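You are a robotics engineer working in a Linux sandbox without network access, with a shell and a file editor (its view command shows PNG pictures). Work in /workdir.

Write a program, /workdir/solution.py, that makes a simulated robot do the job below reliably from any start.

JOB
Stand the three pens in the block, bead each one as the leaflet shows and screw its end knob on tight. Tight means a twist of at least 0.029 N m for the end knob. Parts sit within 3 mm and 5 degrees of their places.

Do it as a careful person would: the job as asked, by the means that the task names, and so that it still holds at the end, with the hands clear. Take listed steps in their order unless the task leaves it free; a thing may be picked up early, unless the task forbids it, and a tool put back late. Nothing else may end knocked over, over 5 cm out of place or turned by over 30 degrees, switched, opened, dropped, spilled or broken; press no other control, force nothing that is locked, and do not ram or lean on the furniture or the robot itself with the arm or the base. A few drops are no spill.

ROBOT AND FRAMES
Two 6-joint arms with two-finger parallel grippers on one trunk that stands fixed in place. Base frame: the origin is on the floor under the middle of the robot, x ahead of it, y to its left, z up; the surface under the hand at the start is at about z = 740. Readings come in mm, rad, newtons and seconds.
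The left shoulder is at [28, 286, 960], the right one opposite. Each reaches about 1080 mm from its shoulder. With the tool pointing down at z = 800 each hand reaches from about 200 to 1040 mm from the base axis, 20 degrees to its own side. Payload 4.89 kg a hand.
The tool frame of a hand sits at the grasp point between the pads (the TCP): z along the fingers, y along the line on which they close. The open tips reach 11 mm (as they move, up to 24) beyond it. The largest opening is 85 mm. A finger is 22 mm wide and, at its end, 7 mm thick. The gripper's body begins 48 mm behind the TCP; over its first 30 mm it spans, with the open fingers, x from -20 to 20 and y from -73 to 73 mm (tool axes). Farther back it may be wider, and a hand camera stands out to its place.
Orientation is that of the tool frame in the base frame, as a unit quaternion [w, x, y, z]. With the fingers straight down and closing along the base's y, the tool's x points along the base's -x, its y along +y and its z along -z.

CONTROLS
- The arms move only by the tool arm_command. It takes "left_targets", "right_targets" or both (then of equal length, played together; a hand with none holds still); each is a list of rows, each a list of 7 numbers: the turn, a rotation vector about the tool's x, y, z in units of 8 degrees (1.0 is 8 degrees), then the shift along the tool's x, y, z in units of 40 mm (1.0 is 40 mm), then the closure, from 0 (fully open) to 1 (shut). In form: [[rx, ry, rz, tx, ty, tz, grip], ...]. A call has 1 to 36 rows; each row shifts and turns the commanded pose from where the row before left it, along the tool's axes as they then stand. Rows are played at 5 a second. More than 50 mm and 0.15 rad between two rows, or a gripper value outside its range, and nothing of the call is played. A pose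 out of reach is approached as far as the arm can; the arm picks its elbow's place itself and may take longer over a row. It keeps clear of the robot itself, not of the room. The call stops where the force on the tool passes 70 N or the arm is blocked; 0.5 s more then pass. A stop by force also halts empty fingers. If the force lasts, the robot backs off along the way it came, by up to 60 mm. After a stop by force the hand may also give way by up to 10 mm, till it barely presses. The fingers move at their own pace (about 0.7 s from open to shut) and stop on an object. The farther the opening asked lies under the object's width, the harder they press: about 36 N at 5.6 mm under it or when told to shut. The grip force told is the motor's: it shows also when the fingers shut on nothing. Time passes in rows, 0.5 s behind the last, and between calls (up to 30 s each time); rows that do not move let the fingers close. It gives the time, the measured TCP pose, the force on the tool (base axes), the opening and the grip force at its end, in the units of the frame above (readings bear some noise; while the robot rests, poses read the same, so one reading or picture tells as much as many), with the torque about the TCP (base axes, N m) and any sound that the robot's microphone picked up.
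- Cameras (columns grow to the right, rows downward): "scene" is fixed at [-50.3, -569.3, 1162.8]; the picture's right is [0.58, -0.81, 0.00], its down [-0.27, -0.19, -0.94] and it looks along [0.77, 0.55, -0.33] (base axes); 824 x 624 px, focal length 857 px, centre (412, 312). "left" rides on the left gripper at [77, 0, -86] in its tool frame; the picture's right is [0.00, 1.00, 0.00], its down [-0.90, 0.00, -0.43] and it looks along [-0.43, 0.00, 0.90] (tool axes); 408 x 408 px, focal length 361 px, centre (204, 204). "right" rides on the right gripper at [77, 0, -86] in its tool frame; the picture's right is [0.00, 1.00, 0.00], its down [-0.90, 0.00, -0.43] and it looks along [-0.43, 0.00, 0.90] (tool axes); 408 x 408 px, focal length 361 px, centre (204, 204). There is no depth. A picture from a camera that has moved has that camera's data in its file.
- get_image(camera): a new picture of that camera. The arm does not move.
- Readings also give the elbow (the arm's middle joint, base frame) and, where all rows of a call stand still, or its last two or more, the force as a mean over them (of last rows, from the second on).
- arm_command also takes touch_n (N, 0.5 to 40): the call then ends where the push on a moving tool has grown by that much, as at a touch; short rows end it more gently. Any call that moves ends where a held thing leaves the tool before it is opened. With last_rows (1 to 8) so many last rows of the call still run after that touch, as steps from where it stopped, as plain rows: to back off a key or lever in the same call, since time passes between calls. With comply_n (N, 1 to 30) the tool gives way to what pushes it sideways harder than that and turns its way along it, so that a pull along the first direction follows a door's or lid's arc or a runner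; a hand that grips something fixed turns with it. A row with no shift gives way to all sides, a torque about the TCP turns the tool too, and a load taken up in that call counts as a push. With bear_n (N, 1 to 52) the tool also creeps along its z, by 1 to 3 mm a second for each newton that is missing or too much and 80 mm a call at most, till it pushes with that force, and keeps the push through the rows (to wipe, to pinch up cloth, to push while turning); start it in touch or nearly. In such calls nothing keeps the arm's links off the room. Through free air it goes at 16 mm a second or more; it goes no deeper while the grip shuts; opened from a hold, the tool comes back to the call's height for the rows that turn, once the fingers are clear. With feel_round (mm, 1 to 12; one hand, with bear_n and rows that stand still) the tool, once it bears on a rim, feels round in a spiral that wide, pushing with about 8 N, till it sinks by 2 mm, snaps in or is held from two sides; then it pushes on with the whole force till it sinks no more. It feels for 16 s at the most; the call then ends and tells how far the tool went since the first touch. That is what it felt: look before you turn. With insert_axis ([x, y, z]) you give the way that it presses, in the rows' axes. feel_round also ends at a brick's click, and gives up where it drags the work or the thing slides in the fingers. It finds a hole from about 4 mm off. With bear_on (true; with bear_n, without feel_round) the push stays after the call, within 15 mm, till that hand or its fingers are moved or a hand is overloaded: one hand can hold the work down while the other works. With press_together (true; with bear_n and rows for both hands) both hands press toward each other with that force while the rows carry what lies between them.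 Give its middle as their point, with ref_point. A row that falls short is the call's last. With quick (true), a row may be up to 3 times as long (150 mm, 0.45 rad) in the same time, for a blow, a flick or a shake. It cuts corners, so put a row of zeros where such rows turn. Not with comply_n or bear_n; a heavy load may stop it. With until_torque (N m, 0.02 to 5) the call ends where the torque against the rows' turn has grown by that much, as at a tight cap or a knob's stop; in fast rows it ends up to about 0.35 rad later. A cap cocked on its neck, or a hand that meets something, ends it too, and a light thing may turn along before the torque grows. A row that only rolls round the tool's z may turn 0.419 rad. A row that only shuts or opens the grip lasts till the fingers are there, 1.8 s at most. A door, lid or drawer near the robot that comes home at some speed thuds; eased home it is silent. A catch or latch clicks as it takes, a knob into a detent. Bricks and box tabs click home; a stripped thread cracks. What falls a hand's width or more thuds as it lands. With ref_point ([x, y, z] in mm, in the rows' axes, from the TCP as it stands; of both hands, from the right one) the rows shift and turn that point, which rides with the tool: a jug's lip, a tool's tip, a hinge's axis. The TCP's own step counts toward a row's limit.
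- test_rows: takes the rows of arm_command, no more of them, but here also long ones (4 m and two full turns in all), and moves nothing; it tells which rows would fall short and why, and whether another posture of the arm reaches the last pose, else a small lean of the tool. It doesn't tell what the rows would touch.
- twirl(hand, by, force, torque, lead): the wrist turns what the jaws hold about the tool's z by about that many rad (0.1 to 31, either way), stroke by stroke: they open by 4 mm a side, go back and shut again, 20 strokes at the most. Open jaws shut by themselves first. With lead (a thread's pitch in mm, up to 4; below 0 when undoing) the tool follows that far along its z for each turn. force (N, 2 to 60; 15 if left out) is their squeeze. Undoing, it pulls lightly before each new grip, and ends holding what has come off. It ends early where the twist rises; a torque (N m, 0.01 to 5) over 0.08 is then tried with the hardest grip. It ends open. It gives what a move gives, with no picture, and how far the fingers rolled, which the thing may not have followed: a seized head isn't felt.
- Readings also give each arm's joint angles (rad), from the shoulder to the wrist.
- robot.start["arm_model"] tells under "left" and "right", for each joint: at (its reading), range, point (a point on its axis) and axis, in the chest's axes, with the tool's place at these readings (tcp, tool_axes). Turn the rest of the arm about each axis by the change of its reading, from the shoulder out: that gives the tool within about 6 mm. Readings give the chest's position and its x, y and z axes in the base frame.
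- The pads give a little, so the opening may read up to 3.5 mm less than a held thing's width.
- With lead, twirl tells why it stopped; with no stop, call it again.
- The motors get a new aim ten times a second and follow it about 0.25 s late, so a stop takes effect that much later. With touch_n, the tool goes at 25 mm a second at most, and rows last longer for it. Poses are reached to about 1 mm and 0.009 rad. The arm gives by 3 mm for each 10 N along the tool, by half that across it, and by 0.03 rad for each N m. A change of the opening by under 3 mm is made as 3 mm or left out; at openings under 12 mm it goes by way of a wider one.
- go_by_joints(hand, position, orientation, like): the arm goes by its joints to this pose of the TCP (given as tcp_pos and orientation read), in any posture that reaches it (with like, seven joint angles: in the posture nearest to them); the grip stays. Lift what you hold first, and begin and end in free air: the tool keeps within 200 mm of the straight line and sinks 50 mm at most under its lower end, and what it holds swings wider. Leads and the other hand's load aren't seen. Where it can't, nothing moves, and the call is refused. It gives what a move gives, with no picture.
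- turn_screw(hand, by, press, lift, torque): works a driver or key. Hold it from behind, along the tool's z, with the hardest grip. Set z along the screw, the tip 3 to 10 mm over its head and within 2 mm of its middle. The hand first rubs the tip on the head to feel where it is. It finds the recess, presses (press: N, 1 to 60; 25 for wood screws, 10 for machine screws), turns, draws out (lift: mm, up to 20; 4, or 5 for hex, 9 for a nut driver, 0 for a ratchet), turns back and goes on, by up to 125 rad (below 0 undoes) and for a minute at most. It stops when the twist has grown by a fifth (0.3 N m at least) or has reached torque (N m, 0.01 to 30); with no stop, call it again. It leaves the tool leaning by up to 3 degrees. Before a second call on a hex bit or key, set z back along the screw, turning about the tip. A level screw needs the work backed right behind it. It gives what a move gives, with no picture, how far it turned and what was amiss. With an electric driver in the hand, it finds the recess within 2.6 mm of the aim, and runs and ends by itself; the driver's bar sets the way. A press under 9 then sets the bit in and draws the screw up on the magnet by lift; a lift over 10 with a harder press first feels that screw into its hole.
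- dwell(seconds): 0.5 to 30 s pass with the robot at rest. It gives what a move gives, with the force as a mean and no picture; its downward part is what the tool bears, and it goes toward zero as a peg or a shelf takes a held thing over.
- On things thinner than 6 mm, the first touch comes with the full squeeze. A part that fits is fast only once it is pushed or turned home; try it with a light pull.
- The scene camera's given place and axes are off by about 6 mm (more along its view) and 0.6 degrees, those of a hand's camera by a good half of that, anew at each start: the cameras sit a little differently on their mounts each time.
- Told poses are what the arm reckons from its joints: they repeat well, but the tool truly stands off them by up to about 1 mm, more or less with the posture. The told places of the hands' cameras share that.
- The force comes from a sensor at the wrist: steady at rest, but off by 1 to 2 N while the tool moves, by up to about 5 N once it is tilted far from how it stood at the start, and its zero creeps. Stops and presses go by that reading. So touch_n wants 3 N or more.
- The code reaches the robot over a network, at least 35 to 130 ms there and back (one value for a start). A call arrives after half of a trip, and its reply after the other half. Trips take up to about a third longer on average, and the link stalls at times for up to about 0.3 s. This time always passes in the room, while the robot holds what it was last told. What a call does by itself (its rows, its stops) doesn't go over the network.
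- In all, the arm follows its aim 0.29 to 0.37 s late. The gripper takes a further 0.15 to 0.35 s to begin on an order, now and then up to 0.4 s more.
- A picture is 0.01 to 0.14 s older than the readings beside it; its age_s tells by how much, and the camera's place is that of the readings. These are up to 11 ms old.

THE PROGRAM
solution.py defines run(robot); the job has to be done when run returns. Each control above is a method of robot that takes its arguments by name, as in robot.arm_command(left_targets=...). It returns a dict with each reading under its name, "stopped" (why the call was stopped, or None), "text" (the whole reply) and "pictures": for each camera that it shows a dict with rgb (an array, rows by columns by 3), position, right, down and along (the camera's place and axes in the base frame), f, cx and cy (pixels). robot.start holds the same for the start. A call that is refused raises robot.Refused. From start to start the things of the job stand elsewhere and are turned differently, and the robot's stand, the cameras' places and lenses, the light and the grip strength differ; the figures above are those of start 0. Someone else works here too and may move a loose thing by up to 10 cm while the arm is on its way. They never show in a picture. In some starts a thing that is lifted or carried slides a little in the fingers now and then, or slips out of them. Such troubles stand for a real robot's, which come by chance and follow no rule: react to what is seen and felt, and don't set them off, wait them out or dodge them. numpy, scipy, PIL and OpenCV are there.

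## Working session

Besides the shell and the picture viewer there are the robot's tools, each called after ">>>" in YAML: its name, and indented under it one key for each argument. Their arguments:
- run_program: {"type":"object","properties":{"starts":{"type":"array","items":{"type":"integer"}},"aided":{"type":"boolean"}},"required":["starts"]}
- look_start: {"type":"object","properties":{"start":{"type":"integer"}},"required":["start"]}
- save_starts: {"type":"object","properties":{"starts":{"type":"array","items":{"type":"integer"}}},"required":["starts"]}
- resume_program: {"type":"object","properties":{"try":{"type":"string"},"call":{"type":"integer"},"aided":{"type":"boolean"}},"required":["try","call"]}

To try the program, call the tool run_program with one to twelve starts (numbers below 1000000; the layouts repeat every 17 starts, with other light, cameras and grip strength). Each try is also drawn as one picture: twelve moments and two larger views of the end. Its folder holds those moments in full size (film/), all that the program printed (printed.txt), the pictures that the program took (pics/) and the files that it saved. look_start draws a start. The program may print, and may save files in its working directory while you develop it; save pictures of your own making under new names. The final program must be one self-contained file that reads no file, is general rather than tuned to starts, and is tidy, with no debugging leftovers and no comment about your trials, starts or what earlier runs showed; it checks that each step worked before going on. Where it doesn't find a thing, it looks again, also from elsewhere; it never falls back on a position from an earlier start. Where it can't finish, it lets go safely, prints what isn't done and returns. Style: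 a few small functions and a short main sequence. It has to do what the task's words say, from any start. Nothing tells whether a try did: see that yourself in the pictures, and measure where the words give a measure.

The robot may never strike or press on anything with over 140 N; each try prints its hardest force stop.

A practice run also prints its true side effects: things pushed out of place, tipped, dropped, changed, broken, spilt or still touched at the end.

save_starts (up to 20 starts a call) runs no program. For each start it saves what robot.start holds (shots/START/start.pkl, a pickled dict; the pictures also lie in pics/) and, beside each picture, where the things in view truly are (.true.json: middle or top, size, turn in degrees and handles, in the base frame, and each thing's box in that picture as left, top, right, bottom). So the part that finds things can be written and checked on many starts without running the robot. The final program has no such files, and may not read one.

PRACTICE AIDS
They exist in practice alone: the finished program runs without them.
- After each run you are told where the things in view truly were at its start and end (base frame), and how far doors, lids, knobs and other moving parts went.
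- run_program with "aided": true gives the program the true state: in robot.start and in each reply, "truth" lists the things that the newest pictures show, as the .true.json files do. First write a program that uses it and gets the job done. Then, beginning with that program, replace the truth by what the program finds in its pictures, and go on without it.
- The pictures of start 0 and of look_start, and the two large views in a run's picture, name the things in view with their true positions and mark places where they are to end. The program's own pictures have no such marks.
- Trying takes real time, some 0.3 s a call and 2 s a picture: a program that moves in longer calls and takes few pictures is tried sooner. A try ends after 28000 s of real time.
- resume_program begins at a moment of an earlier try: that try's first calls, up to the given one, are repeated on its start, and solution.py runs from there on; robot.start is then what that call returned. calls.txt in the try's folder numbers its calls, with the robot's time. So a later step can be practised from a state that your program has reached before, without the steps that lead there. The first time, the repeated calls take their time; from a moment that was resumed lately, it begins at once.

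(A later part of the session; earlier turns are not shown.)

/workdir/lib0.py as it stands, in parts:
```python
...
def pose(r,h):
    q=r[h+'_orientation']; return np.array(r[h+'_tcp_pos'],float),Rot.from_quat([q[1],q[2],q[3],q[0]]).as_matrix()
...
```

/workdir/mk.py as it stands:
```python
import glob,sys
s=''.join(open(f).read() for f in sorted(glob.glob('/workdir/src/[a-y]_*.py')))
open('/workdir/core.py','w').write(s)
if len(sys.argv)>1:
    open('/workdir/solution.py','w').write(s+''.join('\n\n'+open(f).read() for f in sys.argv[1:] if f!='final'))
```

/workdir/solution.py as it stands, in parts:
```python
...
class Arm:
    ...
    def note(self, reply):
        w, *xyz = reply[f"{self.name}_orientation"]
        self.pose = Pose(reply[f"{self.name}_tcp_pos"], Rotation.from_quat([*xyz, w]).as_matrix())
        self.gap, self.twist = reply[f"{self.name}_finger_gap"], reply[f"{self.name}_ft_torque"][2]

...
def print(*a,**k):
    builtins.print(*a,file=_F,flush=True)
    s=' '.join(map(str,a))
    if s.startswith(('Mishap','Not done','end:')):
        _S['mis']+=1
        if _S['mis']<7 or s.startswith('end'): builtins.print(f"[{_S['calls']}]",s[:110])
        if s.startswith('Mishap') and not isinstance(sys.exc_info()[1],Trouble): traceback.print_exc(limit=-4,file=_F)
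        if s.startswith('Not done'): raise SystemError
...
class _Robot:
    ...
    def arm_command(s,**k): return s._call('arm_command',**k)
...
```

View /workdir/v/a.png

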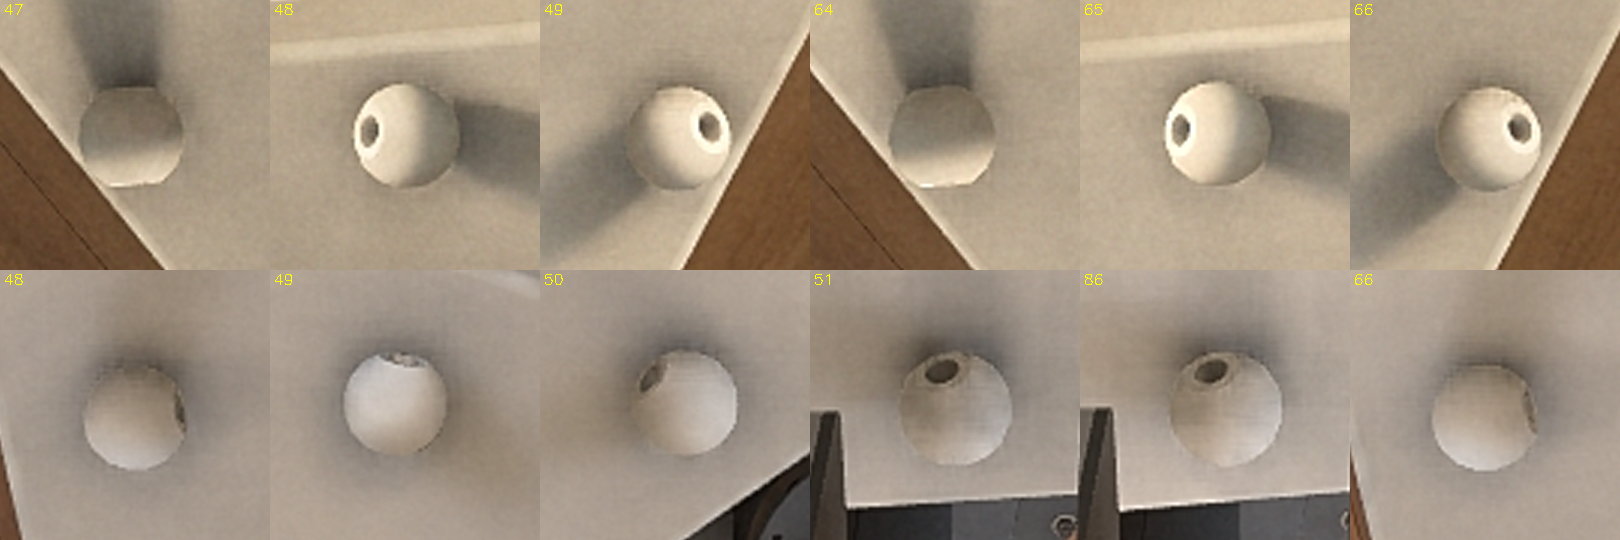

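```bash
cd /workdir && cut -c1-190 runs/019_start2/log.txt | grep -v "measure_block\|barrel_shows" | sed -n 22,175p
```

```text
  hole residual [-2.1  0.4]
  [pic45] measure_rod P([600.3, 106.6, 745.3] sl0.1 b101) q0.76 top [600.3, 106.9, 880.3] true beadable pen d[0.3, -0.2, -1.2] T0
[122 t280 pic45] thread_part  pink white
  [pic48] presence white 3 0.209
  [pic48] measure_part P([617.3, -279.4, 755.4] sl3.0 b-170) q0.82 true small bead d[-0.7, -0.4, 0.4] T0
[130 t300 pic48] take  R white P([617.3, -279.4, 755.4] sl3.0 b-170) P([617.3, -279.4, 773.7] sl180.0 b0)
  [pic49] presence white 1 0.156
  [pic52] slippage (0.400,6.240)
  [pic52] check_grip None P([0.0, 0.0, 19.0] sl177.0 b87)
  [pic52] measure_rod P([504.5, 26.4, 746.1] sl0.4 b-55) q0.64 top [505.0, 25.7, 881.1] true beadable pen d[-0.3, -0.9, -0.4] T0
  [pic55] presence white 3 0.178
  [pic55] measure_part P([504.9, 25.1, 836.3] sl5.1 b-150) q0.81 true small bead d[-0.1, -0.9, 0.3] T0
[155 t358 pic55] thread_part  teal yellow
  [pic58] presence yellow 3 0.798
  [pic58] measure_part P([589.9, -173.7, 755.5] sl0.8 b61) q0.87 true hexagon bead d[-0.1, -0.7, 0.5] T0
[163 t379 pic58] take  R yellow P([589.9, -173.7, 755.5] sl0.8 b61) P([589.9, -173.7, 773.9] sl180.0 b0)
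  [pic59] presence yellow 1 0.756
  [pic62] slippage (-0.400,7.600)
  [pic62] check_grip None P([-0.2, -0.0, 17.7] sl179.6 b-123)
  [pic62] measure_rod P([552.2, 65.8, 745.6] sl0.1 b153) q0.65 top [552.0, 65.9, 880.6] true beadable pen d[0.1, -1.2, -0.9] T0
  [pic65] presence yellow 3 0.365
  [pic65] measure_part P([551.7, 66.0, 836.1] sl0.8 b74) q0.76 true hexagon bead d[-0.3, -1.0, 0.1] T0
[187 t435 pic65] thread_part  black orange
  [pic68] presence orange 3 0.787
  [pic68] measure_part P([522.3, -279.5, 757.2] sl3.9 b-135) q0.92 true large bead d[0.3, -0.5, 0.2] T0
[196 t459 pic68] take  R orange P([522.3, -279.5, 757.2] sl3.9 b-135) P([522.3, -279.5, 773.5] sl180.0 b0)
  [pic69] presence orange 1 0.876
  [pic70] HELD large bead off[-0.2, 1.2, -0.6] T21 exp4 gap19.6
  [pic71] HELD large bead off[-0.7, -0.3, -0.9] T22 exp4 gap19.6
  [pic72] HELD large bead off[1.4, -1.1, -0.9] T22 exp4 gap19.6
  [pic72] slippage (0.600,8.800)
  [pic72] check_grip None P([0.7, -0.0, 16.1] sl176.2 b-15)
  [pic72] measure_rod P([600.0, 105.5, 745.4] sl0.2 b61) q0.71 top [600.3, 105.9, 880.4] true beadable pen d[0.1, -1.3, -1.1] T0
    <212> r [600.2, 106.2, 906.6] F[-0.2, -0.4, 0.6] Tz-0.01 g19.6 j-2.443 stopped in row 5 (right hand): the force on the tool changed by as much as was asked; the commanded pose now lies o
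  [pic73] HELD large bead off[0.2, 1.1, -1.0] T21 exp4 gap19.6
  [pic74] HELD large bead off[-0.1, -0.4, -0.9] T21 exp4 gap19.6
  [pic75] HELD large bead off[1.0, 0.2, -0.9] T21 exp4 gap19.6
  [pic75] slippage (0.400,9.200)
  [pic75] check_grip None P([0.7, -0.0, 16.1] sl176.2 b-15)
  [pic75] measure_rod P([600.0, 105.7, 744.9] sl0.1 b177) q0.72 top [599.8, 105.7, 879.9] true beadable pen d[-0.1, -1.3, -1.6] T0
    <223> r [599.3, 106.0, 906.4] F[0.0, -0.4, 0.5] Tz-0.01 g19.6 j-2.447 stopped in row 6 (right hand): the force on the tool changed by as much as was asked; the commanded pose now lies on
  [pic76] HELD large bead off[0.4, 1.1, -1.3] T21 exp4 gap19.6
  [pic77] HELD large bead off[-0.8, -0.5, -0.8] T21 exp4 gap19.6
  [pic78] HELD large bead off[1.4, -0.2, -1.1] T21 exp4 gap19.6
  [pic78] slippage (0.600,8.800)
  [pic78] check_grip None P([0.7, -0.0, 16.1] sl176.2 b-15)
  [pic78] measure_rod P([600.0, 105.5, 745.7] sl0.1 b84) q0.61 top [600.0, 105.7, 880.7] true beadable pen d[-0.0, -1.4, -0.8] T0
    <234> r [598.2, 106.1, 906.4] F[0.1, 0.0, 0.8] Tz-0.02 g19.6 j-2.44 stopped in row 6 (right hand): the force on the tool changed by as much as was asked; the commanded pose now lies on t
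  [pic79] HELD large bead off[0.1, 1.3, -0.5] T21 exp4 gap19.6
  [pic80] HELD large bead off[-0.3, -1.4, -1.2] T21 exp4 gap19.6
  [pic81] HELD large bead off[1.6, 0.1, -1.3] T21 exp4 gap19.6
  [pic81] slippage (0.200,9.155)
  [pic81] check_grip None P([0.7, -0.0, 16.1] sl176.2 b-15)
  [pic81] measure_rod P([600.1, 105.6, 745.5] sl0.2 b92) q0.74 top [600.1, 106.0, 880.5] true beadable pen d[0.1, -1.2, -1.0] T0
    <245> r [601.0, 106.6, 906.6] F[0.4, 0.2, 0.8] Tz0.0 g19.6 j-2.442 stopped in row 6 (right hand): the force on the tool changed by as much as was asked; the commanded pose now lies on th
  [pic82] HELD large bead off[0.6, 1.2, -1.1] T20 exp4 gap19.6
  [pic83] HELD large bead off[-0.2, -0.1, -0.8] T21 exp4 gap19.6
  [pic84] HELD large bead off[1.5, -0.2, -1.3] T21 exp4 gap19.2
  [pic84] slippage (0.800,8.573)
  [pic84] check_grip None P([0.7, -0.0, 16.1] sl176.2 b-15)
  [pic84] measure_rod P([600.1, 105.4, 745.2] sl0.1 b87) q0.67 top [600.1, 105.7, 880.2] true beadable pen d[0.1, -1.4, -1.3] T0
    <256> r [599.9, 107.1, 907.0] F[0.2, -0.2, 0.9] Tz-0.01 g19.2 j-2.442 stopped in row 5 (right hand): the force on the tool changed by as much as was asked; the commanded pose now lies on
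  [pic85] HELD large bead off[-0.4, 0.8, -0.8] T20 exp4 gap19.2
  [pic86] HELD large bead off[0.0, -1.2, -1.0] T21 exp4 gap19.2
  [pic87] HELD large bead off[1.0, -0.1, -1.3] T21 exp3 gap19.2
  [pic87] slippage (0.600,8.800)
  [pic87] check_grip None P([0.7, -0.0, 16.1] sl176.2 b-15)
  [pic87] measure_rod P([600.0, 105.5, 745.3] sl0.2 b114) q0.72 top [599.9, 105.8, 880.3] true beadable pen d[-0.1, -1.3, -1.2] T0
    <267> r [599.0, 104.0, 900.8] F[0.3, 0.1, 0.9] Tz-0.01 g19.2 j-2.442 stopped in row 10 (right hand): the force on the tool changed by as much as was asked; the commanded pose now lies on
  [pic88] HELD large bead off[0.1, 1.2, -0.5] T20 exp4 gap19.2
  [pic89] HELD large bead off[0.1, -0.7, -0.7] T20 exp4 gap19.2
  [pic90] HELD large bead off[1.0, 0.0, -0.7] T20 exp4 gap19.2
  [pic90] slippage (0.800,8.784)
  [pic90] check_grip None P([0.7, -0.0, 16.1] sl176.2 b-15)
  [pic90] measure_rod P([600.2, 105.6, 745.6] sl0.3 b129) q0.71 top [599.8, 106.1, 880.6] true beadable pen d[0.0, -1.2, -0.9] T0
    <278> r [596.8, 106.3, 906.0] F[0.6, 0.6, 1.1] Tz0.01 g19.2 j-2.436 stopped in row 6 (right hand): the force on the tool changed by as much as was asked; the commanded pose now lies on t
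  [pic91] HELD large bead off[0.6, 0.7, -1.4] T20 exp4 gap19.2
  [pic92] HELD large bead off[-0.1, -0.3, -1.1] T20 exp4 gap19.2
  [pic93] HELD large bead off[1.1, -0.3, -0.4] T20 exp4 gap19.2
  [pic93] slippage (0.600,8.726)
  [pic93] check_grip None P([0.7, -0.0, 16.1] sl176.2 b-15)
  [pic93] measure_rod P([600.2, 105.3, 745.2] sl0.1 b67) q0.66 top [600.3, 105.5, 880.2] true beadable pen d[0.2, -1.6, -1.3] T0
    <289> r [602.4, 105.3, 906.0] F[0.2, 0.1, 0.9] Tz-0.01 g19.2 j-2.447 stopped in row 5 (right hand): the force on the tool changed by as much as was asked; the commanded pose now lies on 
Mishap: the orange part does not go onto the black pen
[290 t675 pic93] withdraw 
[292 t678 pic93] set_down  R R
    <295> r [607.5, -132.1, 773.3] F[0.9, 0.5, 1.0] Tz-0.02 g19.2 j-0.002 stopped in row 11 (right hand): the force on the tool changed by as much as was asked; the commanded pose now lies o
  [307 pic96] !measure_part: the orange part is not where it seemed to be q0.20
[307 t715 pic96] survey  1
  [pic104] find_mat P([536.0, -216.0, 748.0] sl0.0 b0)
  [pic104] trace_block P([552.9, 65.5, 787.4] sl0.0 b0)
[333 t768 pic107] thread_part  black orange
  [pic110] presence orange 3 0.813
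  [pic110] measure_part P([605.3, -137.4, 757.3] sl3.9 b-135) q0.96 true large bead d[-0.7, -0.4, 0.3] T0
[342 t790 pic110] take  R orange P([605.3, -137.4, 757.3] sl3.9 b-135) P([605.3, -137.4, 773.5] sl180.0 b0)
  [pic111] presence orange 1 0.827
  [pic114] slippage (-0.400,9.600)
  [pic114] check_grip None P([0.5, 0.0, 15.3] sl175.9 b72)
  [pic114] measure_rod P([600.2, 105.5, 745.6] sl0.2 b119) q0.70 top [600.0, 105.9, 880.6] true beadable pen d[0.1, -1.3, -0.9] T0
  [pic117] presence orange 3 0.248
  [pic117] measure_part P([600.1, 105.8, 838.6] sl3.6 b3) q0.86 true large bead d[0.1, -1.2, 0.6] T0
[366 t847 pic117] thread_part  pink pink
  [pic120] presence pink 3 0.261
  [pic120] measure_part P([512.3, -119.7, 757.5] sl3.9 b-117) q0.91 true large bead d[0.3, -0.7, 0.5] T0
[374 t868 pic120] take  R pink P([512.3, -119.7, 757.5] sl3.9 b-117) P([512.3, -119.7, 773.7] sl180.0 b0)
  [pic121] presence pink 1 0.259
  [pic124] slippage (0.200,9.025)
  [pic124] check_grip None P([-0.2, 0.0, 16.6] sl176.3 b62)
  [pic124] measure_rod P([505.4, 25.5, 744.6] sl0.2 b156) q0.81 top [504.8, 25.7, 879.6] true beadable pen d[0.1, -1.4, -1.9] T0
  [pic127] presence pink 3 0.162
  [pic127] measure_part P([504.8, 25.3, 852.4] sl6.6 b-130) q0.77 true large bead d[-0.2, -0.7, 0.4] T0
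[398 t926 pic127] thread_part  teal teal
  [pic130] presence teal 3 0.629
  [pic130] measure_part P([561.2, -216.0, 757.3] sl3.0 b-170) q0.90 true large bead d[0.2, -1.0, 0.3] T0
[406 t947 pic130] take  R teal P([561.2, -216.0, 757.3] sl3.0 b-170) P([561.2, -216.0, 773.6] sl180.0 b0)
  [pic131] presence teal 1 0.652
  [pic134] slippage (0.200,9.600)
  [pic134] check_grip None P([-0.4, -0.0, 16.9] sl176.9 b105)
  [pic134] measure_rod P([552.8, 65.4, 745.0] sl0.3 b146) q0.64 top [552.1, 65.9, 880.0] true beadable pen d[0.4, -1.3, -1.5] T0
  [pic137] presence teal 3 0.574
  [pic137] measure_part P([552.2, 65.4, 852.5] sl3.9 b-135) q0.88 true large bead d[0.2, -0.6, 0.5] T0
[430 t1003 pic137] thread_part  black blue
  [pic140] presence blue 3 0.514
  [pic140] measure_part P([395.4, -99.0, 747.2] sl3.9 b-117) q0.97 true small bead d[-0.6, -1.0, 0.2] T0
[437 t1023 pic140] take  R blue P([395.4, -99.0, 747.2] sl3.9 b-117) P([395.4, -99.0, 765.5] sl180.0 b0)
  [pic141] presence blue 1 0.435
  [pic144] slippage (0.200,8.400)
  [pic144] check_grip None P([-0.1, 0.0, 18.5] sl176.2 b104)
  [pic144] measure_rod P([600.1, 105.4, 744.9] sl0.1 b101) q0.64 top [600.0, 105.8, 879.9] true beadable pen d[0.1, -1.4, -1.6] T0
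  [pic147] presence blue 3 0.397
  [pic147] measure_part P([599.6, 105.5, 853.9] sl6.6 b-130) q0.81 true small bead d[-0.4, -0.5, -0.1] T0
[462 t1082 pic147] thread_part  pink purple
  [pic150] presence purple 3 0.298
  [pic150] measure_part P([558.5, -277.9, 755.3] sl1.5 b-22) q0.81 true hexagon bead d[-0.5, -0.9, 0.3] T0
[470 t1104 pic150] take  R purple P([558.5, -277.9, 755.3] sl1.5 b-22) P([558.5, -277.9, 773.6] sl180.0 b0)
  [pic151] presence purple 1 0.327
  [pic154] slippage (-0.000,7.523)
  [pic154] check_grip None P([0.1, 0.0, 18.6] sl178.5 b-75)
  [pic154] measure_rod P([505.5, 25.3, 745.0] sl0.3 b176) q0.70 top [504.8, 25.4, 880.0] true beadable pen d[0.1, -0.6, -1.5] T0
  [pic157] presence purple 3 0.275
  [pic157] measure_part P([504.7, 26.0, 868.6] sl0.3 b18) q0.84 true hexagon bead d[-0.3, -1.0, 0.6] T0
[494 t1160 pic157] thread_part  teal black
  [pic160] presence black 3 0.340
  [pic160] measure_part P([501.6, -215.0, 755.3] sl3.0 b-170) q0.97 true small bead d[-0.4, -1.0, 0.3] T0
[502 t1181 pic160] take  R black P([501.6, -215.0, 755.3] sl3.0 b-170) P([501.6, -215.0, 773.6] sl180.0 b0)
  [pic161] presence black 1 0.373
  [pic164] slippage (-0.200,8.800)
  [pic164] check_grip None P([0.1, 0.0, 18.9] sl177.2 b102)
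  [pic164] measure_rod P([552.7, 65.5, 745.7] sl0.3 b140) q0.70 top [552.1, 66.0, 880.7] true beadable pen d[0.4, -1.3, -0.8] T0
  [pic167] presence black 3 0.336
  [pic167] measure_part P([552.5, 65.6, 868.1] sl26.7 b-140) q0.92 true small bead d[-0.5, -0.4, 0.1] T0
[526 t1237 pic167] thread_part  black green
  [pic170] presence green 3 0.434
  [pic170] measure_part P([476.9, -267.8, 755.2] sl3.2 b-18) q0.83 true hexagon bead d[-0.1, -0.8, 0.2] T0
```

```bash
cd /workdir && cut -c1-200 runs/019_start2/log.txt | grep -v "measure_block\|barrel_shows\|check_grip None\|find_mat\|trace_block" | sed -n '/t1237/,$p' | awk '/turn_tight/{c++} c<2' | sed 's/stopped in row//; s/(right hand): the //' | cut -c1-150 | head -170
```

```text
[526 t1237 pic167] thread_part  black green
  [pic170] presence green 3 0.434
  [pic170] measure_part P([476.9, -267.8, 755.2] sl3.2 b-18) q0.83 true hexagon bead d[-0.1, -0.8, 0.2] T0
[534 t1259 pic170] take  R green P([476.9, -267.8, 755.2] sl3.2 b-18) P([476.9, -267.8, 773.4] sl180.0 b0)
  [pic171] presence green 1 0.000
Mishap: the green has moved
[537 t1264 pic171] withdraw 
  [547 pic174] !measure_part: the green part is not where it seemed to be q0.34
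[547 t1289 pic174] survey  1
[575 t1344 pic185] thread_part  black green
  [pic188] presence green 3 0.435
  [pic188] measure_part P([540.3, -297.9, 755.5] sl0.4 b-20) q0.85 true hexagon bead d[-0.7, -0.9, 0.5] T0
[584 t1367 pic188] take  R green P([540.3, -297.9, 755.5] sl0.4 b-20) P([540.3, -297.9, 774.0] sl180.0 b0)
  [pic189] presence green 1 0.317
    <591> r [567.9, -118.4, 861.7] F[0.1, -0.6, -0.1] Tz-0.04 g0.0 j0.045  13 held thing left the tool; the commanded pose is now the measured one
   GO right from P([540.3, -297.8, 804.3] sl180.0 b0) to P([601.1, 91.4, 928.3] sl180.0 b0) at P([567.9, -118.4, 861.7] sl179.5 b-82) rot [ -0.4   0.4
Mishap: the right arm  13 held thing left the tool; the commanded pose is now the measured one
[591 t1381 pic189] withdraw 
  [600 pic192] !measure_part: the green part is not where it seemed to be q0.35
[600 t1402 pic192] survey  2
[628 t1455 pic203] thread_part  black green
  [pic206] presence green 3 0.401
  [pic206] measure_part P([557.9, -142.6, 755.3] sl0.4 b72) q0.86 true hexagon bead d[-0.1, -0.6, 0.3] T0
[637 t1478 pic206] take  R green P([557.9, -142.6, 755.3] sl0.4 b72) P([557.9, -142.6, 773.7] sl180.0 b0)
  [pic207] presence green 1 0.361
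  [pic208] HELD hexagon bead off[-1.0, 1.1, -2.6] T0 exp1 gap17.3
  [pic209] HELD hexagon bead off[-1.9, -0.3, -2.3] T0 exp0 gap17.3
  [pic210] HELD hexagon bead off[-0.1, -0.2, -4.7] T0 exp0 gap17.3
  [pic210] slippage (-3.600,4.748)
  [649 pic210] !check_grip: the green part has slid in the fingers q0.00
Mishap: the green part has slid in the fingers
[649 t1506 pic210] withdraw 
[650 t1507 pic210] set_down  R R
    <653> r [558.2, -201.2, 771.7] F[0.3, 0.0, 0.5] Tz0.01 g17.3 j-0.003  13 force on the tool changed by as much as was asked; the commanded pose now
  [666 pic213] !measure_part: the green part is not where it seemed to be q0.35
[666 t1545 pic213] survey  3
[693 t1596 pic224] thread_part  black green
  [pic227] presence green 3 0.392
  [pic227] measure_part P([560.1, -201.8, 755.4] sl0.5 b115) q0.88 true hexagon bead d[0.1, -0.8, 0.4] T0
[702 t1619 pic227] take  R green P([560.1, -201.8, 755.4] sl0.5 b115) P([560.1, -201.8, 773.8] sl180.0 b0)
  [pic228] presence green 1 0.421
  [pic231] slippage (-1.600,7.326)
  [714 pic231] !check_grip: the green part has slid in the fingers q0.00
Mishap: the green part has slid in the fingers
[714 t1646 pic231] withdraw 
[715 t1648 pic231] set_down  R R
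    <718> r [558.5, -201.5, 772.0] F[1.1, 0.3, 1.3] Tz-0.01 g17.3 j-0.002  14 force on the tool changed by as much as was asked; the commanded pose no
  [732 pic234] !measure_part: the green part is not where it seemed to be q0.34
[732 t1686 pic234] survey  4
[760 t1741 pic245] thread_part  black green
  [pic248] presence green 3 0.399
  [pic248] measure_part P([560.9, -202.8, 755.5] sl0.6 b65) q0.88 true hexagon bead d[-0.1, -0.8, 0.5] T0
[769 t1764 pic248] take  R green P([560.9, -202.8, 755.5] sl0.6 b65) P([560.9, -202.8, 773.9] sl180.0 b0)
  [pic249] presence green 1 0.395
  [pic252] slippage (-0.600,7.600)
  [pic252] measure_rod P([600.1, 105.6, 745.3] sl0.2 b105) q0.78 top [600.0, 106.0, 880.3] true beadable pen d[0.0, -1.2, -1.2] T0
  [pic255] presence green 3 0.325
  [pic255] measure_part P([600.1, 103.3, 868.2] sl1.7 b-70) q0.88 true hexagon bead d[0.1, -0.7, 0.2] T1
[794 t1822 pic255] thread_part  pink brass
  [pic258] presence brass 3 0.622
  [pic258] measure_part P([438.6, -271.9, 754.6] sl0.4 b37) q0.81 true end knob d[-0.4, -0.9, -0.4] T0
[802 t1843 pic258] take  R brass P([438.6, -271.9, 754.6] sl0.4 b37) P([438.6, -271.9, 773.1] sl180.0 b0)
  [pic259] presence brass 1 0.748
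  [pic262] slippage (-0.000,6.000)
  [pic262] measure_rod P([505.5, 25.4, 744.9] sl0.3 b173) q0.67 top [504.9, 25.5, 879.9] true beadable pen d[0.2, -1.6, -1.6] T0
    <817> r [504.2, 25.6, 906.4] F[0.9, 0.2, 0.6] Tz0.01 g12.0 j-2.445  4 force on the tool changed by as much as was asked; the commanded pose now li
  [pic265] slippage (-0.000,5.600)
  [pic265] measure_rod P([505.6, 25.4, 745.5] sl0.2 b-175) q0.68 top [505.1, 25.3, 880.5] true beadable pen d[0.3, -1.7, -1.0] T0
    <828> r [504.9, 25.0, 906.4] F[0.7, -0.2, 0.4] Tz0.01 g12.0 j-2.445  6 force on the tool changed by as much as was asked; the commanded pose now l
  [pic268] slippage (0.200,6.000)
  [pic268] measure_rod P([505.6, 25.3, 745.4] sl0.3 b-179) q0.65 top [504.9, 25.3, 880.4] true beadable pen d[0.2, -1.7, -1.1] T0
    <839> r [503.6, 25.4, 906.3] F[1.1, 0.7, 1.0] Tz0.02 g12.0 j-2.443  6 force on the tool changed by as much as was asked; the commanded pose now li
  [pic271] slippage (-0.000,6.000)
  [pic271] measure_rod P([505.6, 25.3, 745.1] sl0.4 b-173) q0.63 top [504.7, 25.2, 880.1] true beadable pen d[0.1, -0.7, -1.4] T0
    <850> r [505.2, 25.7, 902.4] F[0.7, 0.3, 0.8] Tz0.02 g12.0 j-2.445  7 force on the tool changed by as much as was asked; the commanded pose now li
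  [pic274] presence brass 3 0.325
  [pic274] measure_part P([504.9, 25.1, 884.4] sl0.4 b-31) q0.60 true end knob d[-0.1, -0.9, 0.4] T0
[859 t1976 pic274] screw_knob  pink
  [pic274] barrel_hold (L,P([514.7, 14.6, 815.9] sl124.0 b130))
  [pic277] presence brass 3 0.442
  [pic277] measure_part P([505.3, 25.6, 883.9] sl0.3 b-161) q0.64 true end knob d[0.3, -0.4, -0.1] T0
[871 t2015 pic277] take  L brass P([505.3, 25.6, 883.9] sl0.3 b-161) P([505.3, 25.6, 903.4] sl180.0 b0)
  [pic278] presence brass 1 0.240
[878 t2029 pic278] turn_tight L
    <879> l [505.7, 26.2, 903.8] F[0.0, 2.9, 0.3] Tz0.04 g12.3 j-2.098
    <880> l [505.4, 25.7, 903.8] F[-0.3, -0.1, 0.2] Tz0.03 g22.0 j-2.093
    <881> l [505.6, 26.3, 903.8] F[-0.1, -0.3, 0.2] Tz0.01 g22.0 j2.438
    <882> l [505.5, 26.3, 903.7] F[-0.8, -1.0, 0.4] Tz0.02 g12.3 j2.438
    <883> l [505.9, 26.9, 903.2] F[-0.1, 1.5, 0.8] Tz0.02 g12.3 j-2.093
    <884> l [506.1, 26.5, 903.3] F[-0.1, 0.0, 0.9] Tz0.03 g22.0 j-2.094
    <885> l [505.5, 25.7, 904.5] F[-0.3, 0.3, 0.9] Tz0.04 g22.0 j2.44
    <886> l [505.5, 25.7, 904.6] F[0.0, 0.4, 1.0] Tz0.02 g12.3 j2.44
    <887> l [505.7, 26.3, 904.2] F[1.4, 2.0, -0.1] Tz0.0 g12.3 j-2.096
    <888> l [505.6, 25.6, 904.1] F[0.3, -0.2, 0.7] Tz0.02 g22.0 j-2.096
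    <889> l [505.7, 26.4, 903.6] F[0.1, 0.2, 0.3] Tz0.02 g22.0 j2.442
    <890> l [505.7, 26.3, 903.6] F[-0.2, -0.1, 0.4] Tz0.02 g12.0 j2.442
    <891> l [506.1, 26.3, 903.3] F[0.1, 1.4, 0.4] Tz0.02 g12.0 j-2.096
    <892> l [505.9, 26.3, 903.4] F[-0.5, 0.4, 0.6] Tz0.03 g22.0 j-2.096
    <893> l [505.8, 25.7, 904.3] F[0.3, -0.5, 0.9] Tz0.02 g22.0 j2.443
    <894> l [505.9, 25.8, 904.4] F[0.2, -0.2, 0.6] Tz0.03 g12.3 j2.445
    <895> l [505.8, 26.1, 904.0] F[1.2, 2.6, -0.3] Tz0.03 g12.3 j-2.093
    <896> l [505.7, 25.6, 904.0] F[-0.4, -0.3, 0.1] Tz0.01 g22.0 j-2.1
    <897> l [505.8, 26.4, 903.9] F[0.5, 0.3, 0.2] Tz0.02 g22.0 j2.445
    <898> l [505.7, 26.4, 903.9] F[0.5, -0.1, 0.4] Tz0.01 g12.3 j2.447
    <899> l [505.7, 26.6, 903.6] F[-0.1, 0.5, 0.5] Tz0.04 g12.3 j-2.094
    <900> l [505.7, 26.6, 903.6] F[-0.4, 0.0, 1.1] Tz0.03 g22.4 j-2.094
    <901> l [505.8, 25.6, 903.8] F[0.2, -0.4, 1.1] Tz0.01 g22.4 j2.438
    <902> l [505.9, 25.7, 903.8] F[0.3, -0.3, 1.0] Tz0.02 g12.0 j2.438
    <903> l [505.6, 26.4, 903.3] F[0.3, 2.4, 0.8] Tz0.04 g12.0 j-2.098
    <904> l [505.5, 25.7, 903.3] F[-0.6, -0.2, 0.5] Tz0.02 g22.0 j-2.096
    <905> l [505.6, 26.1, 904.2] F[-0.2, 0.1, 0.8] Tz0.03 g22.0 j2.442
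    <906> l [505.6, 26.1, 904.3] F[0.4, 0.0, 0.7] Tz0.02 g12.3 j2.442
    <907> l [505.7, 26.5, 904.1] F[-0.3, 2.7, 1.4] Tz0.03 g12.3 j-2.098
    <908> l [505.6, 26.3, 904.1] F[0.2, 0.0, 1.1] Tz0.02 g21.7 j-2.098
    <909> l [505.7, 26.1, 903.9] F[-0.2, -0.5, 0.7] Tz0.03 g21.7 j2.447
    <910> l [505.7, 26.1, 904.0] F[-0.1, -0.3, 0.6] Tz0.03 g12.3 j2.447
    <911> l [505.4, 26.2, 904.0] F[-0.7, -0.3, 1.2] Tz-0.06 g12.3 j1.098  5 (left hand): the torque grew by the amount asked; the commanded pose is no
    <912> l [505.3, 26.2, 904.0] F[-0.5, -0.3, 0.7] Tz0.0 g21.7 j1.105
[912 t2114 pic278] withdraw 
  [pic281] presence brass 3 0.323
  [pic281] measure_part P([503.8, 23.8, 881.9] sl0.3 b-17) q0.60 true end knob d[-0.2, -1.2, -0.1] T1
[925 t2147 pic281] thread_part  teal brass
  [pic284] presence brass 3 0.625
  [pic284] measure_part P([441.8, -212.1, 754.1] sl0.2 b26) q0.92 true end knob d[-0.2, -1.1, -0.9] T0
[933 t2168 pic284] take  R brass P([441.8, -212.1, 754.1] sl0.2 b26) P([441.8, -212.1, 772.8] sl180.0 b0)
  [pic285] presence brass 1 0.709
  [pic288] slippage (-0.200,6.000)
  [pic288] measure_rod P([552.8, 65.5, 745.8] sl0.2 b169) q0.66 top [552.3, 65.6, 880.8] true beadable pen d[-0.4, -1.4, -0.7] T0
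    <948> r [552.4, 65.6, 905.9] F[0.4, 0.0, 1.4] Tz0.01 g12.0 j-2.443  5 force on the tool changed by as much as was asked; the commanded pose now li
  [pic291] slippage (-0.600,6.400)
  [pic291] measure_rod P([552.8, 65.4, 745.4] sl0.3 b163) q0.77 top [552.0, 65.7, 880.4] true beadable pen d[-0.6, -1.4, -1.1] T0
    <959> r [552.3, 65.8, 906.1] F[0.4, -0.3, 1.0] Tz0.01 g12.0 j-2.44  6 force on the tool changed by as much as was asked; the commanded pose now li
  [pic294] slippage (-0.400,6.000)
  [pic294] measure_rod P([552.9, 65.5, 745.7] sl0.3 b151) q0.82 top [552.3, 65.8, 880.7] true beadable pen d[0.6, -1.4, -0.8] T0
  [pic297] presence brass 3 0.253
  [pic297] measure_part P([552.7, 64.0, 883.8] sl1.2 b-19) q0.69 true end knob d[-0.3, -1.0, -0.2] T1
[979 t2275 pic297] screw_knob  teal
  [pic297] barrel_hold (R,P([544.2, 77.1, 814.9] sl124.0 b-50))
  [pic300] presence brass 3 0.268
  [pic300] measure_part P([552.7, 64.1, 883.8] sl1.2 b-26) q0.66 true end knob d[-0.3, -0.9, -0.2] T1
[990 t2311 pic300] take  R brass P([552.7, 64.1, 883.8] sl1.2 b-26) P([552.7, 64.1, 903.3] sl180.0 b0)
  [pic301] presence brass 1 0.617
```

```bash
cd /workdir && ls -l --time-style=full-iso runs/019_start*/{solution.py,log.txt} | awk '{print $7,$9}'; cut -c1-200 runs/019_start3/log.txt | grep -v "measure_block\|barrel_shows\|check_grip None\|find_mat\|trace_block" | sed 's/stopped in row//; s/(right hand): the //; s/(left hand): the //' | cut -c1-150 > /tmp/l3; grep -n -B22 -A12 "no loose black" /tmp/l3; grep -B14 -A14 "Mishap: row 1" /tmp/l3
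```

```text
00:35:51.747219685 runs/019_start1/log.txt
00:28:25.083376190 runs/019_start1/solution.py
01:19:18.343329627 runs/019_start2/log.txt
00:28:24.875295031 runs/019_start2/solution.py
01:09:46.995305528 runs/019_start3/log.txt
00:28:24.139771125 runs/019_start3/solution.py
00:36:04.439220220 runs/019_start4/log.txt
00:28:24.697760124 runs/019_start4/solution.py
90-  [pic113] slippage (-0.000,8.400)
91-  [pic113] measure_rod P([825.5, 171.4, 744.6] sl0.3 b-171) q0.66 top [824.8, 171.2, 879.6] true beadable pen d[0.1, -0.7, -1.9] T0
92-  [pic116] presence blue 3 0.313
93-  [pic116] measure_part P([825.4, 171.4, 853.0] sl4.9 b73) q0.86 true small bead d[-0.6, -0.6, -1.0] T0
94-[378 t889 pic116] thread_part  pink purple
95-  [pic119] presence purple 3 0.292
96-  [pic119] measure_part P([727.2, -226.9, 756.4] sl0.9 b-86) q0.88 true hexagon bead d[1.2, 0.1, 1.4] T0
97-[387 t912 pic119] take  R purple P([727.2, -226.9, 756.4] sl0.9 b-86) P([727.2, -226.9, 774.8] sl180.0 b0)
98-  [pic120] presence purple 1 0.323
99-[393 t923 pic120] set_down  R L
100-    <396> r [746.8, -99.2, 775.0] F[-1.1, 0.9, 1.7] Tz0.0 g17.2 j-0.003  11 force on the tool changed by as much as was asked; the commanded pose now 
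101-  [pic123] presence purple 3 0.288
102-  [pic123] measure_part P([746.4, -100.0, 754.5] sl0.6 b-126) q0.88 true hexagon bead d[-0.6, -0.0, -0.5] T0
103-[409 t959 pic123] take  L purple P([746.4, -100.0, 754.5] sl0.6 b-126) P([746.4, -100.0, 772.9] sl180.0 b0)
104-  [pic124] presence purple 1 0.323
105-  [pic127] slippage (-0.200,7.491)
106-  [pic127] measure_rod P([838.7, 48.1, 744.2] sl0.4 b-35) q0.69 top [839.3, 47.6, 879.2] true beadable pen d[0.0, -0.1, -2.3] T0
107-  [pic130] presence purple 3 0.273
108-  [pic130] measure_part P([839.2, 46.9, 867.6] sl0.6 b97) q0.86 true hexagon bead d[0.2, -0.1, -0.4] T0
109-[433 t1016 pic130] thread_part  teal black
110-  [pic133] presence black 3 0.000
111-  [442 pic133] !measure_part: the black part is not where it seemed to be q0.60
112:Mishap: no loose black part is found
113-[442 t1038 pic133] withdraw 
114-  [453 pic136] !measure_part: the black part is not where it seemed to be q0.28
115-[453 t1065 pic136] survey  1
116-[479 t1116 pic147] thread_part  teal black
117-  [pic150] presence black 3 0.387
118-  [pic150] measure_part P([732.8, -122.8, 754.3] sl2.1 b-167) q0.91 true small bead d[-0.2, -0.8, -0.7] T0
119-[487 t1137 pic150] take  L black P([732.8, -122.8, 754.3] sl2.1 b-167) P([732.8, -122.8, 772.7] sl180.0 b0)
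120-  [pic151] presence black 1 0.382
121-  [pic154] slippage (0.200,7.420)
122-  [pic154] measure_rod P([832.1, 109.8, 743.7] sl0.4 b-52) q0.68 top [832.7, 109.0, 878.7] true beadable pen d[0.4, -0.6, -2.8] T0
123-  [pic157] presence black 3 0.421
124-  [pic157] measure_part P([832.2, 109.2, 867.4] sl7.4 b-90) q0.86 true small bead d[0.2, -0.8, -0.6] T0
    <646> l [838.5, 47.8, 903.8] F[0.7, -0.2, 1.4] Tz0.01 g22.1 j2.442
    <647> l [838.6, 47.9, 904.0] F[1.5, 0.5, 1.1] Tz0.02 g11.9 j2.44
    <648> l [838.6, 47.9, 903.9] F[1.9, -0.5, 2.3] Tz-0.01 g11.9 j1.269  6 torque grew by the amount asked; the commanded pose is now the measured one
    <649> l [838.6, 47.9, 903.9] F[1.4, -0.2, 3.8] Tz0.08 g11.9 j1.21
    <650> l [838.6, 48.0, 903.9] F[1.3, 0.5, 4.0] Tz0.09 g11.9 j1.087
    <651> l [838.7, 48.3, 903.9] F[0.9, -1.2, 3.9] Tz0.08 g11.9 j0.972
    <652> l [838.5, 48.1, 903.9] F[0.9, -0.9, 3.7] Tz0.12 g11.9 j0.867
    <653> l [838.5, 48.3, 903.8] F[1.0, -1.6, 3.8] Tz0.12 g11.9 j0.75
    <654> l [838.4, 48.2, 903.8] F[1.0, -0.9, 5.9] Tz0.14 g11.9 j0.649
    <655> l [838.3, 48.1, 903.8] F[1.4, -1.2, 6.6] Tz0.14 g11.9 j0.545
    <656> l [838.4, 48.3, 903.8] F[1.5, -0.4, 5.7] Tz0.15 g11.9 j0.433
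    <657> l [838.3, 48.2, 903.7] F[1.3, 0.3, 1.2] Tz0.0 g22.1 j0.433
    <658> l [839.4, 48.8, 901.5] F[0.3, -0.6, 1.2] Tz0.02 g22.1 j2.436
    <659> l [839.2, 48.6, 901.8] F[0.3, -1.1, 1.3] Tz0.04 g12.5 j2.438
Mishap: row 1 steps farther than a row can; nothing moved
Traceback (most recent call last):
  File "solution.py", line 1361, in arm_command
    def arm_command(s,**k): return s._call('arm_command',**k)
                                   ~~~~~~~^^^^^^^^^^^^^^^^^^^
  File "solution.py", line 1355, in _call
    r=getattr(s.r,name)(**k); _S['calls']+=1; _S['clock']=r['clock']; s.last=r
Refused: row 1 steps farther than a row can; nothing moved
[659 t1538 pic185] withdraw 
[665 t1554 pic185] survey  1
```

```bash
cd /workdir && grep -h -A1 "torque grew" runs/019_start[23]/log.txt | cut -c1-100; grep -h "HELD" runs/019_start3/log.txt | head -20; grep -h "presence" runs/019_start[23]/log.txt | awk '{k=$3" "$4; if(!(k in m)||$5<m[k])m[k]=$5} END{for(k in m)print k,m[k]}' | sort | tr '\n' ';'; echo; grep -h slippage runs/019_start3/log.txt | awk '{print $3}' | tr '\n' ' '; grep -h "measure_block" runs/019_start*/log.txt | awk '{print $NF}' | sort | head -5
```

```text
    <911> l [505.4, 26.2, 904.0] F[-0.7, -0.3, 1.2] Tz-0.06 g12.3 j1.098 stopped in row 5 (left hand
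    <912> l [505.3, 26.2, 904.0] F[-0.5, -0.3, 0.7] Tz0.0 g21.7 j1.105
--
    <1030> r [553.1, 65.1, 902.7] F[1.0, -0.4, -0.2] Tz-0.04 g12.3 j-0.789 stopped in row 6 (right h
    <1031> r [553.0, 65.1, 902.7] F[1.5, -0.5, 0.1] Tz0.11 g12.3 j-0.702
--
    <1042> r [552.7, 65.1, 902.5] F[0.7, 0.0, -0.6] Tz-0.08 g12.0 j-2.402 stopped in row 2 (right ha
    <1043> r [552.6, 65.2, 902.5] F[0.7, -0.4, -0.2] Tz0.13 g12.0 j-2.318
--
    <1054> r [552.9, 65.0, 902.7] F[0.6, -0.2, 0.0] Tz-0.15 g12.0 j-2.393 stopped in row 2 (right ha
    <1055> r [552.9, 65.0, 902.7] F[0.3, -0.4, 0.3] Tz0.02 g22.0 j-2.41
--
    <1151> r [599.7, 105.7, 903.3] F[0.5, 0.3, 0.4] Tz-0.01 g12.0 j-1.456 stopped in row 4 (right ha
    <1152> r [600.2, 105.8, 903.5] F[-2.1, 0.9, -0.1] Tz0.06 g12.0 j-1.367
--
    <1163> r [600.2, 104.7, 902.5] F[0.5, -0.2, -0.3] Tz-0.07 g12.3 j-2.419 stopped in row 2 (right 
    <1164> r [600.2, 104.6, 902.6] F[0.7, 0.0, 0.0] Tz0.01 g22.0 j-2.423
--
    <648> l [838.6, 47.9, 903.9] F[1.9, -0.5, 2.3] Tz-0.01 g11.9 j1.269 stopped in row 6 (left hand)
    <649> l [838.6, 47.9, 903.9] F[1.4, -0.2, 3.8] Tz0.08 g11.9 j1.21
--
    <710> l [839.2, 48.6, 899.8] F[1.3, -1.7, 1.7] Tz-0.04 g11.9 j2.41 stopped in row 2 (left hand):
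    <711> l [839.2, 48.4, 899.8] F[1.4, -0.6, 1.8] Tz0.21 g11.9 j2.339
--
    <722> l [839.3, 48.9, 900.3] F[1.2, -0.2, 1.8] Tz-0.1 g12.5 j2.429 stopped in row 2 (left hand):
    <723> l [839.3, 48.8, 900.2] F[1.1, -0.1, 1.4] Tz0.02 g22.1 j2.445
--
    <817> l [832.8, 110.3, 902.7] F[1.0, -0.7, 1.1] Tz0.01 g12.5 j1.114 stopped in row 6 (left hand)
    <818> l [832.8, 110.2, 902.7] F[0.7, -0.1, 1.3] Tz0.07 g12.5 j1.03
--
    <829> l [832.6, 109.6, 902.7] F[0.9, -0.8, 2.0] Tz-0.05 g12.5 j2.388 stopped in row 2 (left hand
    <830> l [832.2, 109.8, 902.7] F[1.9, -0.3, 1.2] Tz0.12 g12.5 j2.316
--
    <841> l [832.2, 110.5, 902.6] F[1.2, -0.2, 0.8] Tz-0.14 g11.9 j2.419 stopped in row 2 (left hand
    <842> l [832.2, 110.5, 902.6] F[0.9, 0.1, 0.7] Tz0.01 g22.1 j2.423
--
    <939> l [825.4, 171.6, 902.1] F[1.6, -1.4, 2.3] Tz-0.04 g11.9 j1.021 stopped in row 6 (left hand
    <940> l [825.5, 171.6, 902.2] F[0.7, -1.1, 1.6] Tz0.12 g11.9 j0.929
--
    <951> l [825.2, 170.9, 902.2] F[1.3, -0.7, 1.7] Tz-0.13 g11.9 j2.44 stopped in row 2 (left hand)
    <952> l [825.2, 170.9, 902.2] F[1.1, -0.3, 1.6] Tz0.02 g22.1 j2.445
black 1 0.373;black 3 0.000;blue 1 0.435;blue 3 0.313;brass 1 0.240;brass 3 0.253;green 1 0.000;green 3 0.325;orange 1 0.827;orange 3 0.245;pink 1 0.199;pink 3 0.133;purple 1 0.323;purple 3 0.273;teal 1 0.652;teal 3 0.556;white 1 0.124;white 3 0.111;yellow 1 0.367;yellow 3 0.299;
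(-0.400,6.985) (-0.200,7.058) (-0.200,8.702) (0.400,7.007) (-1.200,9.200) (-0.000,8.400) (-0.200,7.491) (0.200,7.420) (0.400,7.600) (0.200,4.686) (-0.200,4.697) (0.400,6.043) q0.25
q0.27
q0.27
q0.28
q0.28
```

```bash
cd /workdir && grep -m1 -B6 -A40 "turn_tight" runs/019_start3/log.txt | cut -c1-110 | sed -n '1,12p;30,46p'; grep -il "crack\|thud\|sound\|heard" runs/019_start*/log.txt; grep -ih "crack\|thud\|sound\|heard" runs/019_start*/log.txt | cut -c1-250 | head; sed -n '/<1030>/,/<1043>/p' runs/019_start2/log.txt | cut -c1-80
```

```text
  [pic181] barrel_hold (L,P([825.2, 47.3, 816.4] sl124.0 b6))
  [pic184] measure_block P([832.1, 109.8, 786.1] sl0.0 b0) q0.32
  [pic184] presence brass 3 0.321
  [pic184] measure_part P([839.0, 47.2, 883.3] sl0.1 b89) q0.58 true end knob d[0.0, -0.8, -0.7] T0
[607 t1426 pic184] take  L brass P([839.0, 47.2, 883.3] sl0.1 b89) P([839.0, 47.2, 902.8] sl180.0 b0)
  [pic185] presence brass 1 0.479
[615 t1440 pic185] turn_tight L
    <616> l [838.7, 48.4, 903.5] F[1.5, -0.5, 0.7] Tz0.01 g12.5 j-2.096
    <617> l [838.7, 48.3, 903.5] F[1.2, -0.3, 0.6] Tz0.01 g22.1 j-2.096
    <618> l [838.7, 47.9, 902.7] F[1.0, 0.0, 1.1] Tz0.02 g22.1 j2.44
    <619> l [838.7, 47.9, 902.8] F[1.3, -0.2, 1.2] Tz0.02 g12.5 j2.44
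    <620> l [838.7, 48.4, 902.9] F[1.2, -0.4, 0.5] Tz0.02 g12.5 j-2.096
    <638> l [838.9, 48.1, 903.3] F[0.9, -0.5, 1.0] Tz0.01 g22.1 j2.447
    <639> l [838.9, 48.1, 903.3] F[1.0, -0.5, 1.1] Tz0.02 g12.5 j2.447
    <640> l [838.9, 48.0, 903.0] F[0.6, -0.1, 0.9] Tz0.02 g12.5 j-2.093
    <641> l [838.8, 47.9, 903.9] F[1.2, 0.1, 0.7] Tz0.01 g22.4 j-2.093
    <642> l [838.7, 48.6, 903.1] F[0.5, -0.3, 1.9] Tz0.02 g22.4 j2.443
    <643> l [838.7, 48.5, 902.9] F[0.7, -0.2, 2.0] Tz0.01 g11.9 j2.442
    <644> l [838.6, 48.1, 902.8] F[2.0, -0.8, 1.3] Tz0.02 g11.9 j-2.094
    <645> l [838.9, 48.8, 902.8] F[0.3, -0.2, 1.0] Tz0.01 g22.1 j-2.096
    <646> l [838.5, 47.8, 903.8] F[0.7, -0.2, 1.4] Tz0.01 g22.1 j2.442
    <647> l [838.6, 47.9, 904.0] F[1.5, 0.5, 1.1] Tz0.02 g11.9 j2.44
    <648> l [838.6, 47.9, 903.9] F[1.9, -0.5, 2.3] Tz-0.01 g11.9 j1.269 stopped in row 6 (left hand): the torq
    <649> l [838.6, 47.9, 903.9] F[1.4, -0.2, 3.8] Tz0.08 g11.9 j1.21
    <650> l [838.6, 48.0, 903.9] F[1.3, 0.5, 4.0] Tz0.09 g11.9 j1.087
    <651> l [838.7, 48.3, 903.9] F[0.9, -1.2, 3.9] Tz0.08 g11.9 j0.972
    <652> l [838.5, 48.1, 903.9] F[0.9, -0.9, 3.7] Tz0.12 g11.9 j0.867
    <653> l [838.5, 48.3, 903.8] F[1.0, -1.6, 3.8] Tz0.12 g11.9 j0.75
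    <654> l [838.4, 48.2, 903.8] F[1.0, -0.9, 5.9] Tz0.14 g11.9 j0.649
    <1030> r [553.1, 65.1, 902.7] F[1.0, -0.4, -0.2] Tz-0.04 g12.3 j-0.789 stopp
    <1031> r [553.0, 65.1, 902.7] F[1.5, -0.5, 0.1] Tz0.11 g12.3 j-0.702
    <1032> r [553.1, 65.1, 902.7] F[0.8, -0.4, 0.1] Tz0.11 g12.3 j-0.588
    <1033> r [553.0, 65.1, 902.9] F[0.9, 0.1, 0.1] Tz0.09 g12.3 j-0.482
    <1034> r [553.0, 65.1, 902.7] F[0.9, -0.1, -0.3] Tz0.11 g12.3 j-0.37
    <1035> r [553.0, 65.1, 903.0] F[0.7, 0.1, -0.2] Tz0.1 g12.3 j-0.272
    <1036> r [553.1, 65.1, 902.6] F[1.1, -0.2, -0.4] Tz0.14 g12.3 j-0.161
    <1037> r [553.0, 65.1, 902.9] F[1.1, 0.0, 0.1] Tz0.13 g12.0 j-0.059
    <1038> r [553.1, 65.1, 902.6] F[0.8, -0.2, 0.4] Tz0.15 g12.0 j0.044
    <1039> r [552.7, 65.1, 903.6] F[1.2, -0.2, -0.1] Tz0.01 g22.0 j0.052
    <1040> r [552.7, 65.2, 902.5] F[0.7, -0.4, 0.0] Tz0.01 g22.0 j-2.44
    <1041> r [552.6, 65.2, 902.6] F[1.2, 0.2, 0.1] Tz-0.01 g12.0 j-2.44
    <1042> r [552.7, 65.1, 902.5] F[0.7, 0.0, -0.6] Tz-0.08 g12.0 j-2.402 stoppe
    <1043> r [552.6, 65.2, 902.5] F[0.7, -0.4, -0.2] Tz0.13 g12.0 j-2.318
```

```bash
cd /workdir && sed -n '800,818p' runs/019_start2/calls.txt | cut -c1-160; cp solution.py /tmp/sol_keep.py; cat > x1.py <<'E'
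def run(robot):
    arm=Arm(robot,'right',-1); arm.opening=0
    base=arm.pose
    print('base',base.p,arm.gap)
    def raw(d,n=1,still=0,**o):
        rows=[[0,0,0,*(base.axes.T@np.array(d,float)/40/n),1]]*n+[[0,0,0,0,0,0,1]]*still
        r=robot.arm_command(right_targets=[[float(x) for x in q] for q in rows],**o); arm.note(r); return r
    c=np.zeros(3)
    for d,n,still in [((0,0,0),1,0),((0,0,0),1,2),((0,0,0),1,2),((.3,0,0),1,2),((.3,0,0),1,2),((.3,0,0),1,2),((-.9,0,0),1,2),((0,.3,0),1,2),((0,.3,0),1,2),((0,-.6,0),1,2),
          ((0,0,2),1,2),((0,0,2),1,2),((0,0,-2),1,2),((0,0,-2),1,2),((0,0,6),4,2),((0,0,-6),4,2),((0,0,6),4,2),((0,0,-6),4,2),((0,0,6),4,0),((0,0,0),1,2),((0,0,-6),4,0),((0,0,0),1,2),((0,0,20),1,2),((0,0,-20),1,2),((0,0,20),1,2),((0,0,-20),1,2)]:
        raw(d,n,still); c+=d
        print(d,n,still,np.round(arm.pose.p-base.p-c,1))
E
python mk.py x1.py
```

```text
800 1838.4 s get_image
801 1843.2 s arm_command
802 1843.4 s get_image
803 1846.2 s arm_command
804 1848.1 s arm_command
805 1848.2 s get_image
806 1850.7 s arm_command
807 1852.1 s arm_command
808 1853.6 s arm_command
809 1860.2 s arm_command
810 1860.4 s get_image
811 1865.3 s arm_command
812 1865.5 s get_image
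813 1870.4 s arm_command
814 1870.5 s get_image
815 1872.4 s arm_command
816 1873.8 s arm_command
817 1875.4 s arm_command
818 1876.8 s arm_command
```

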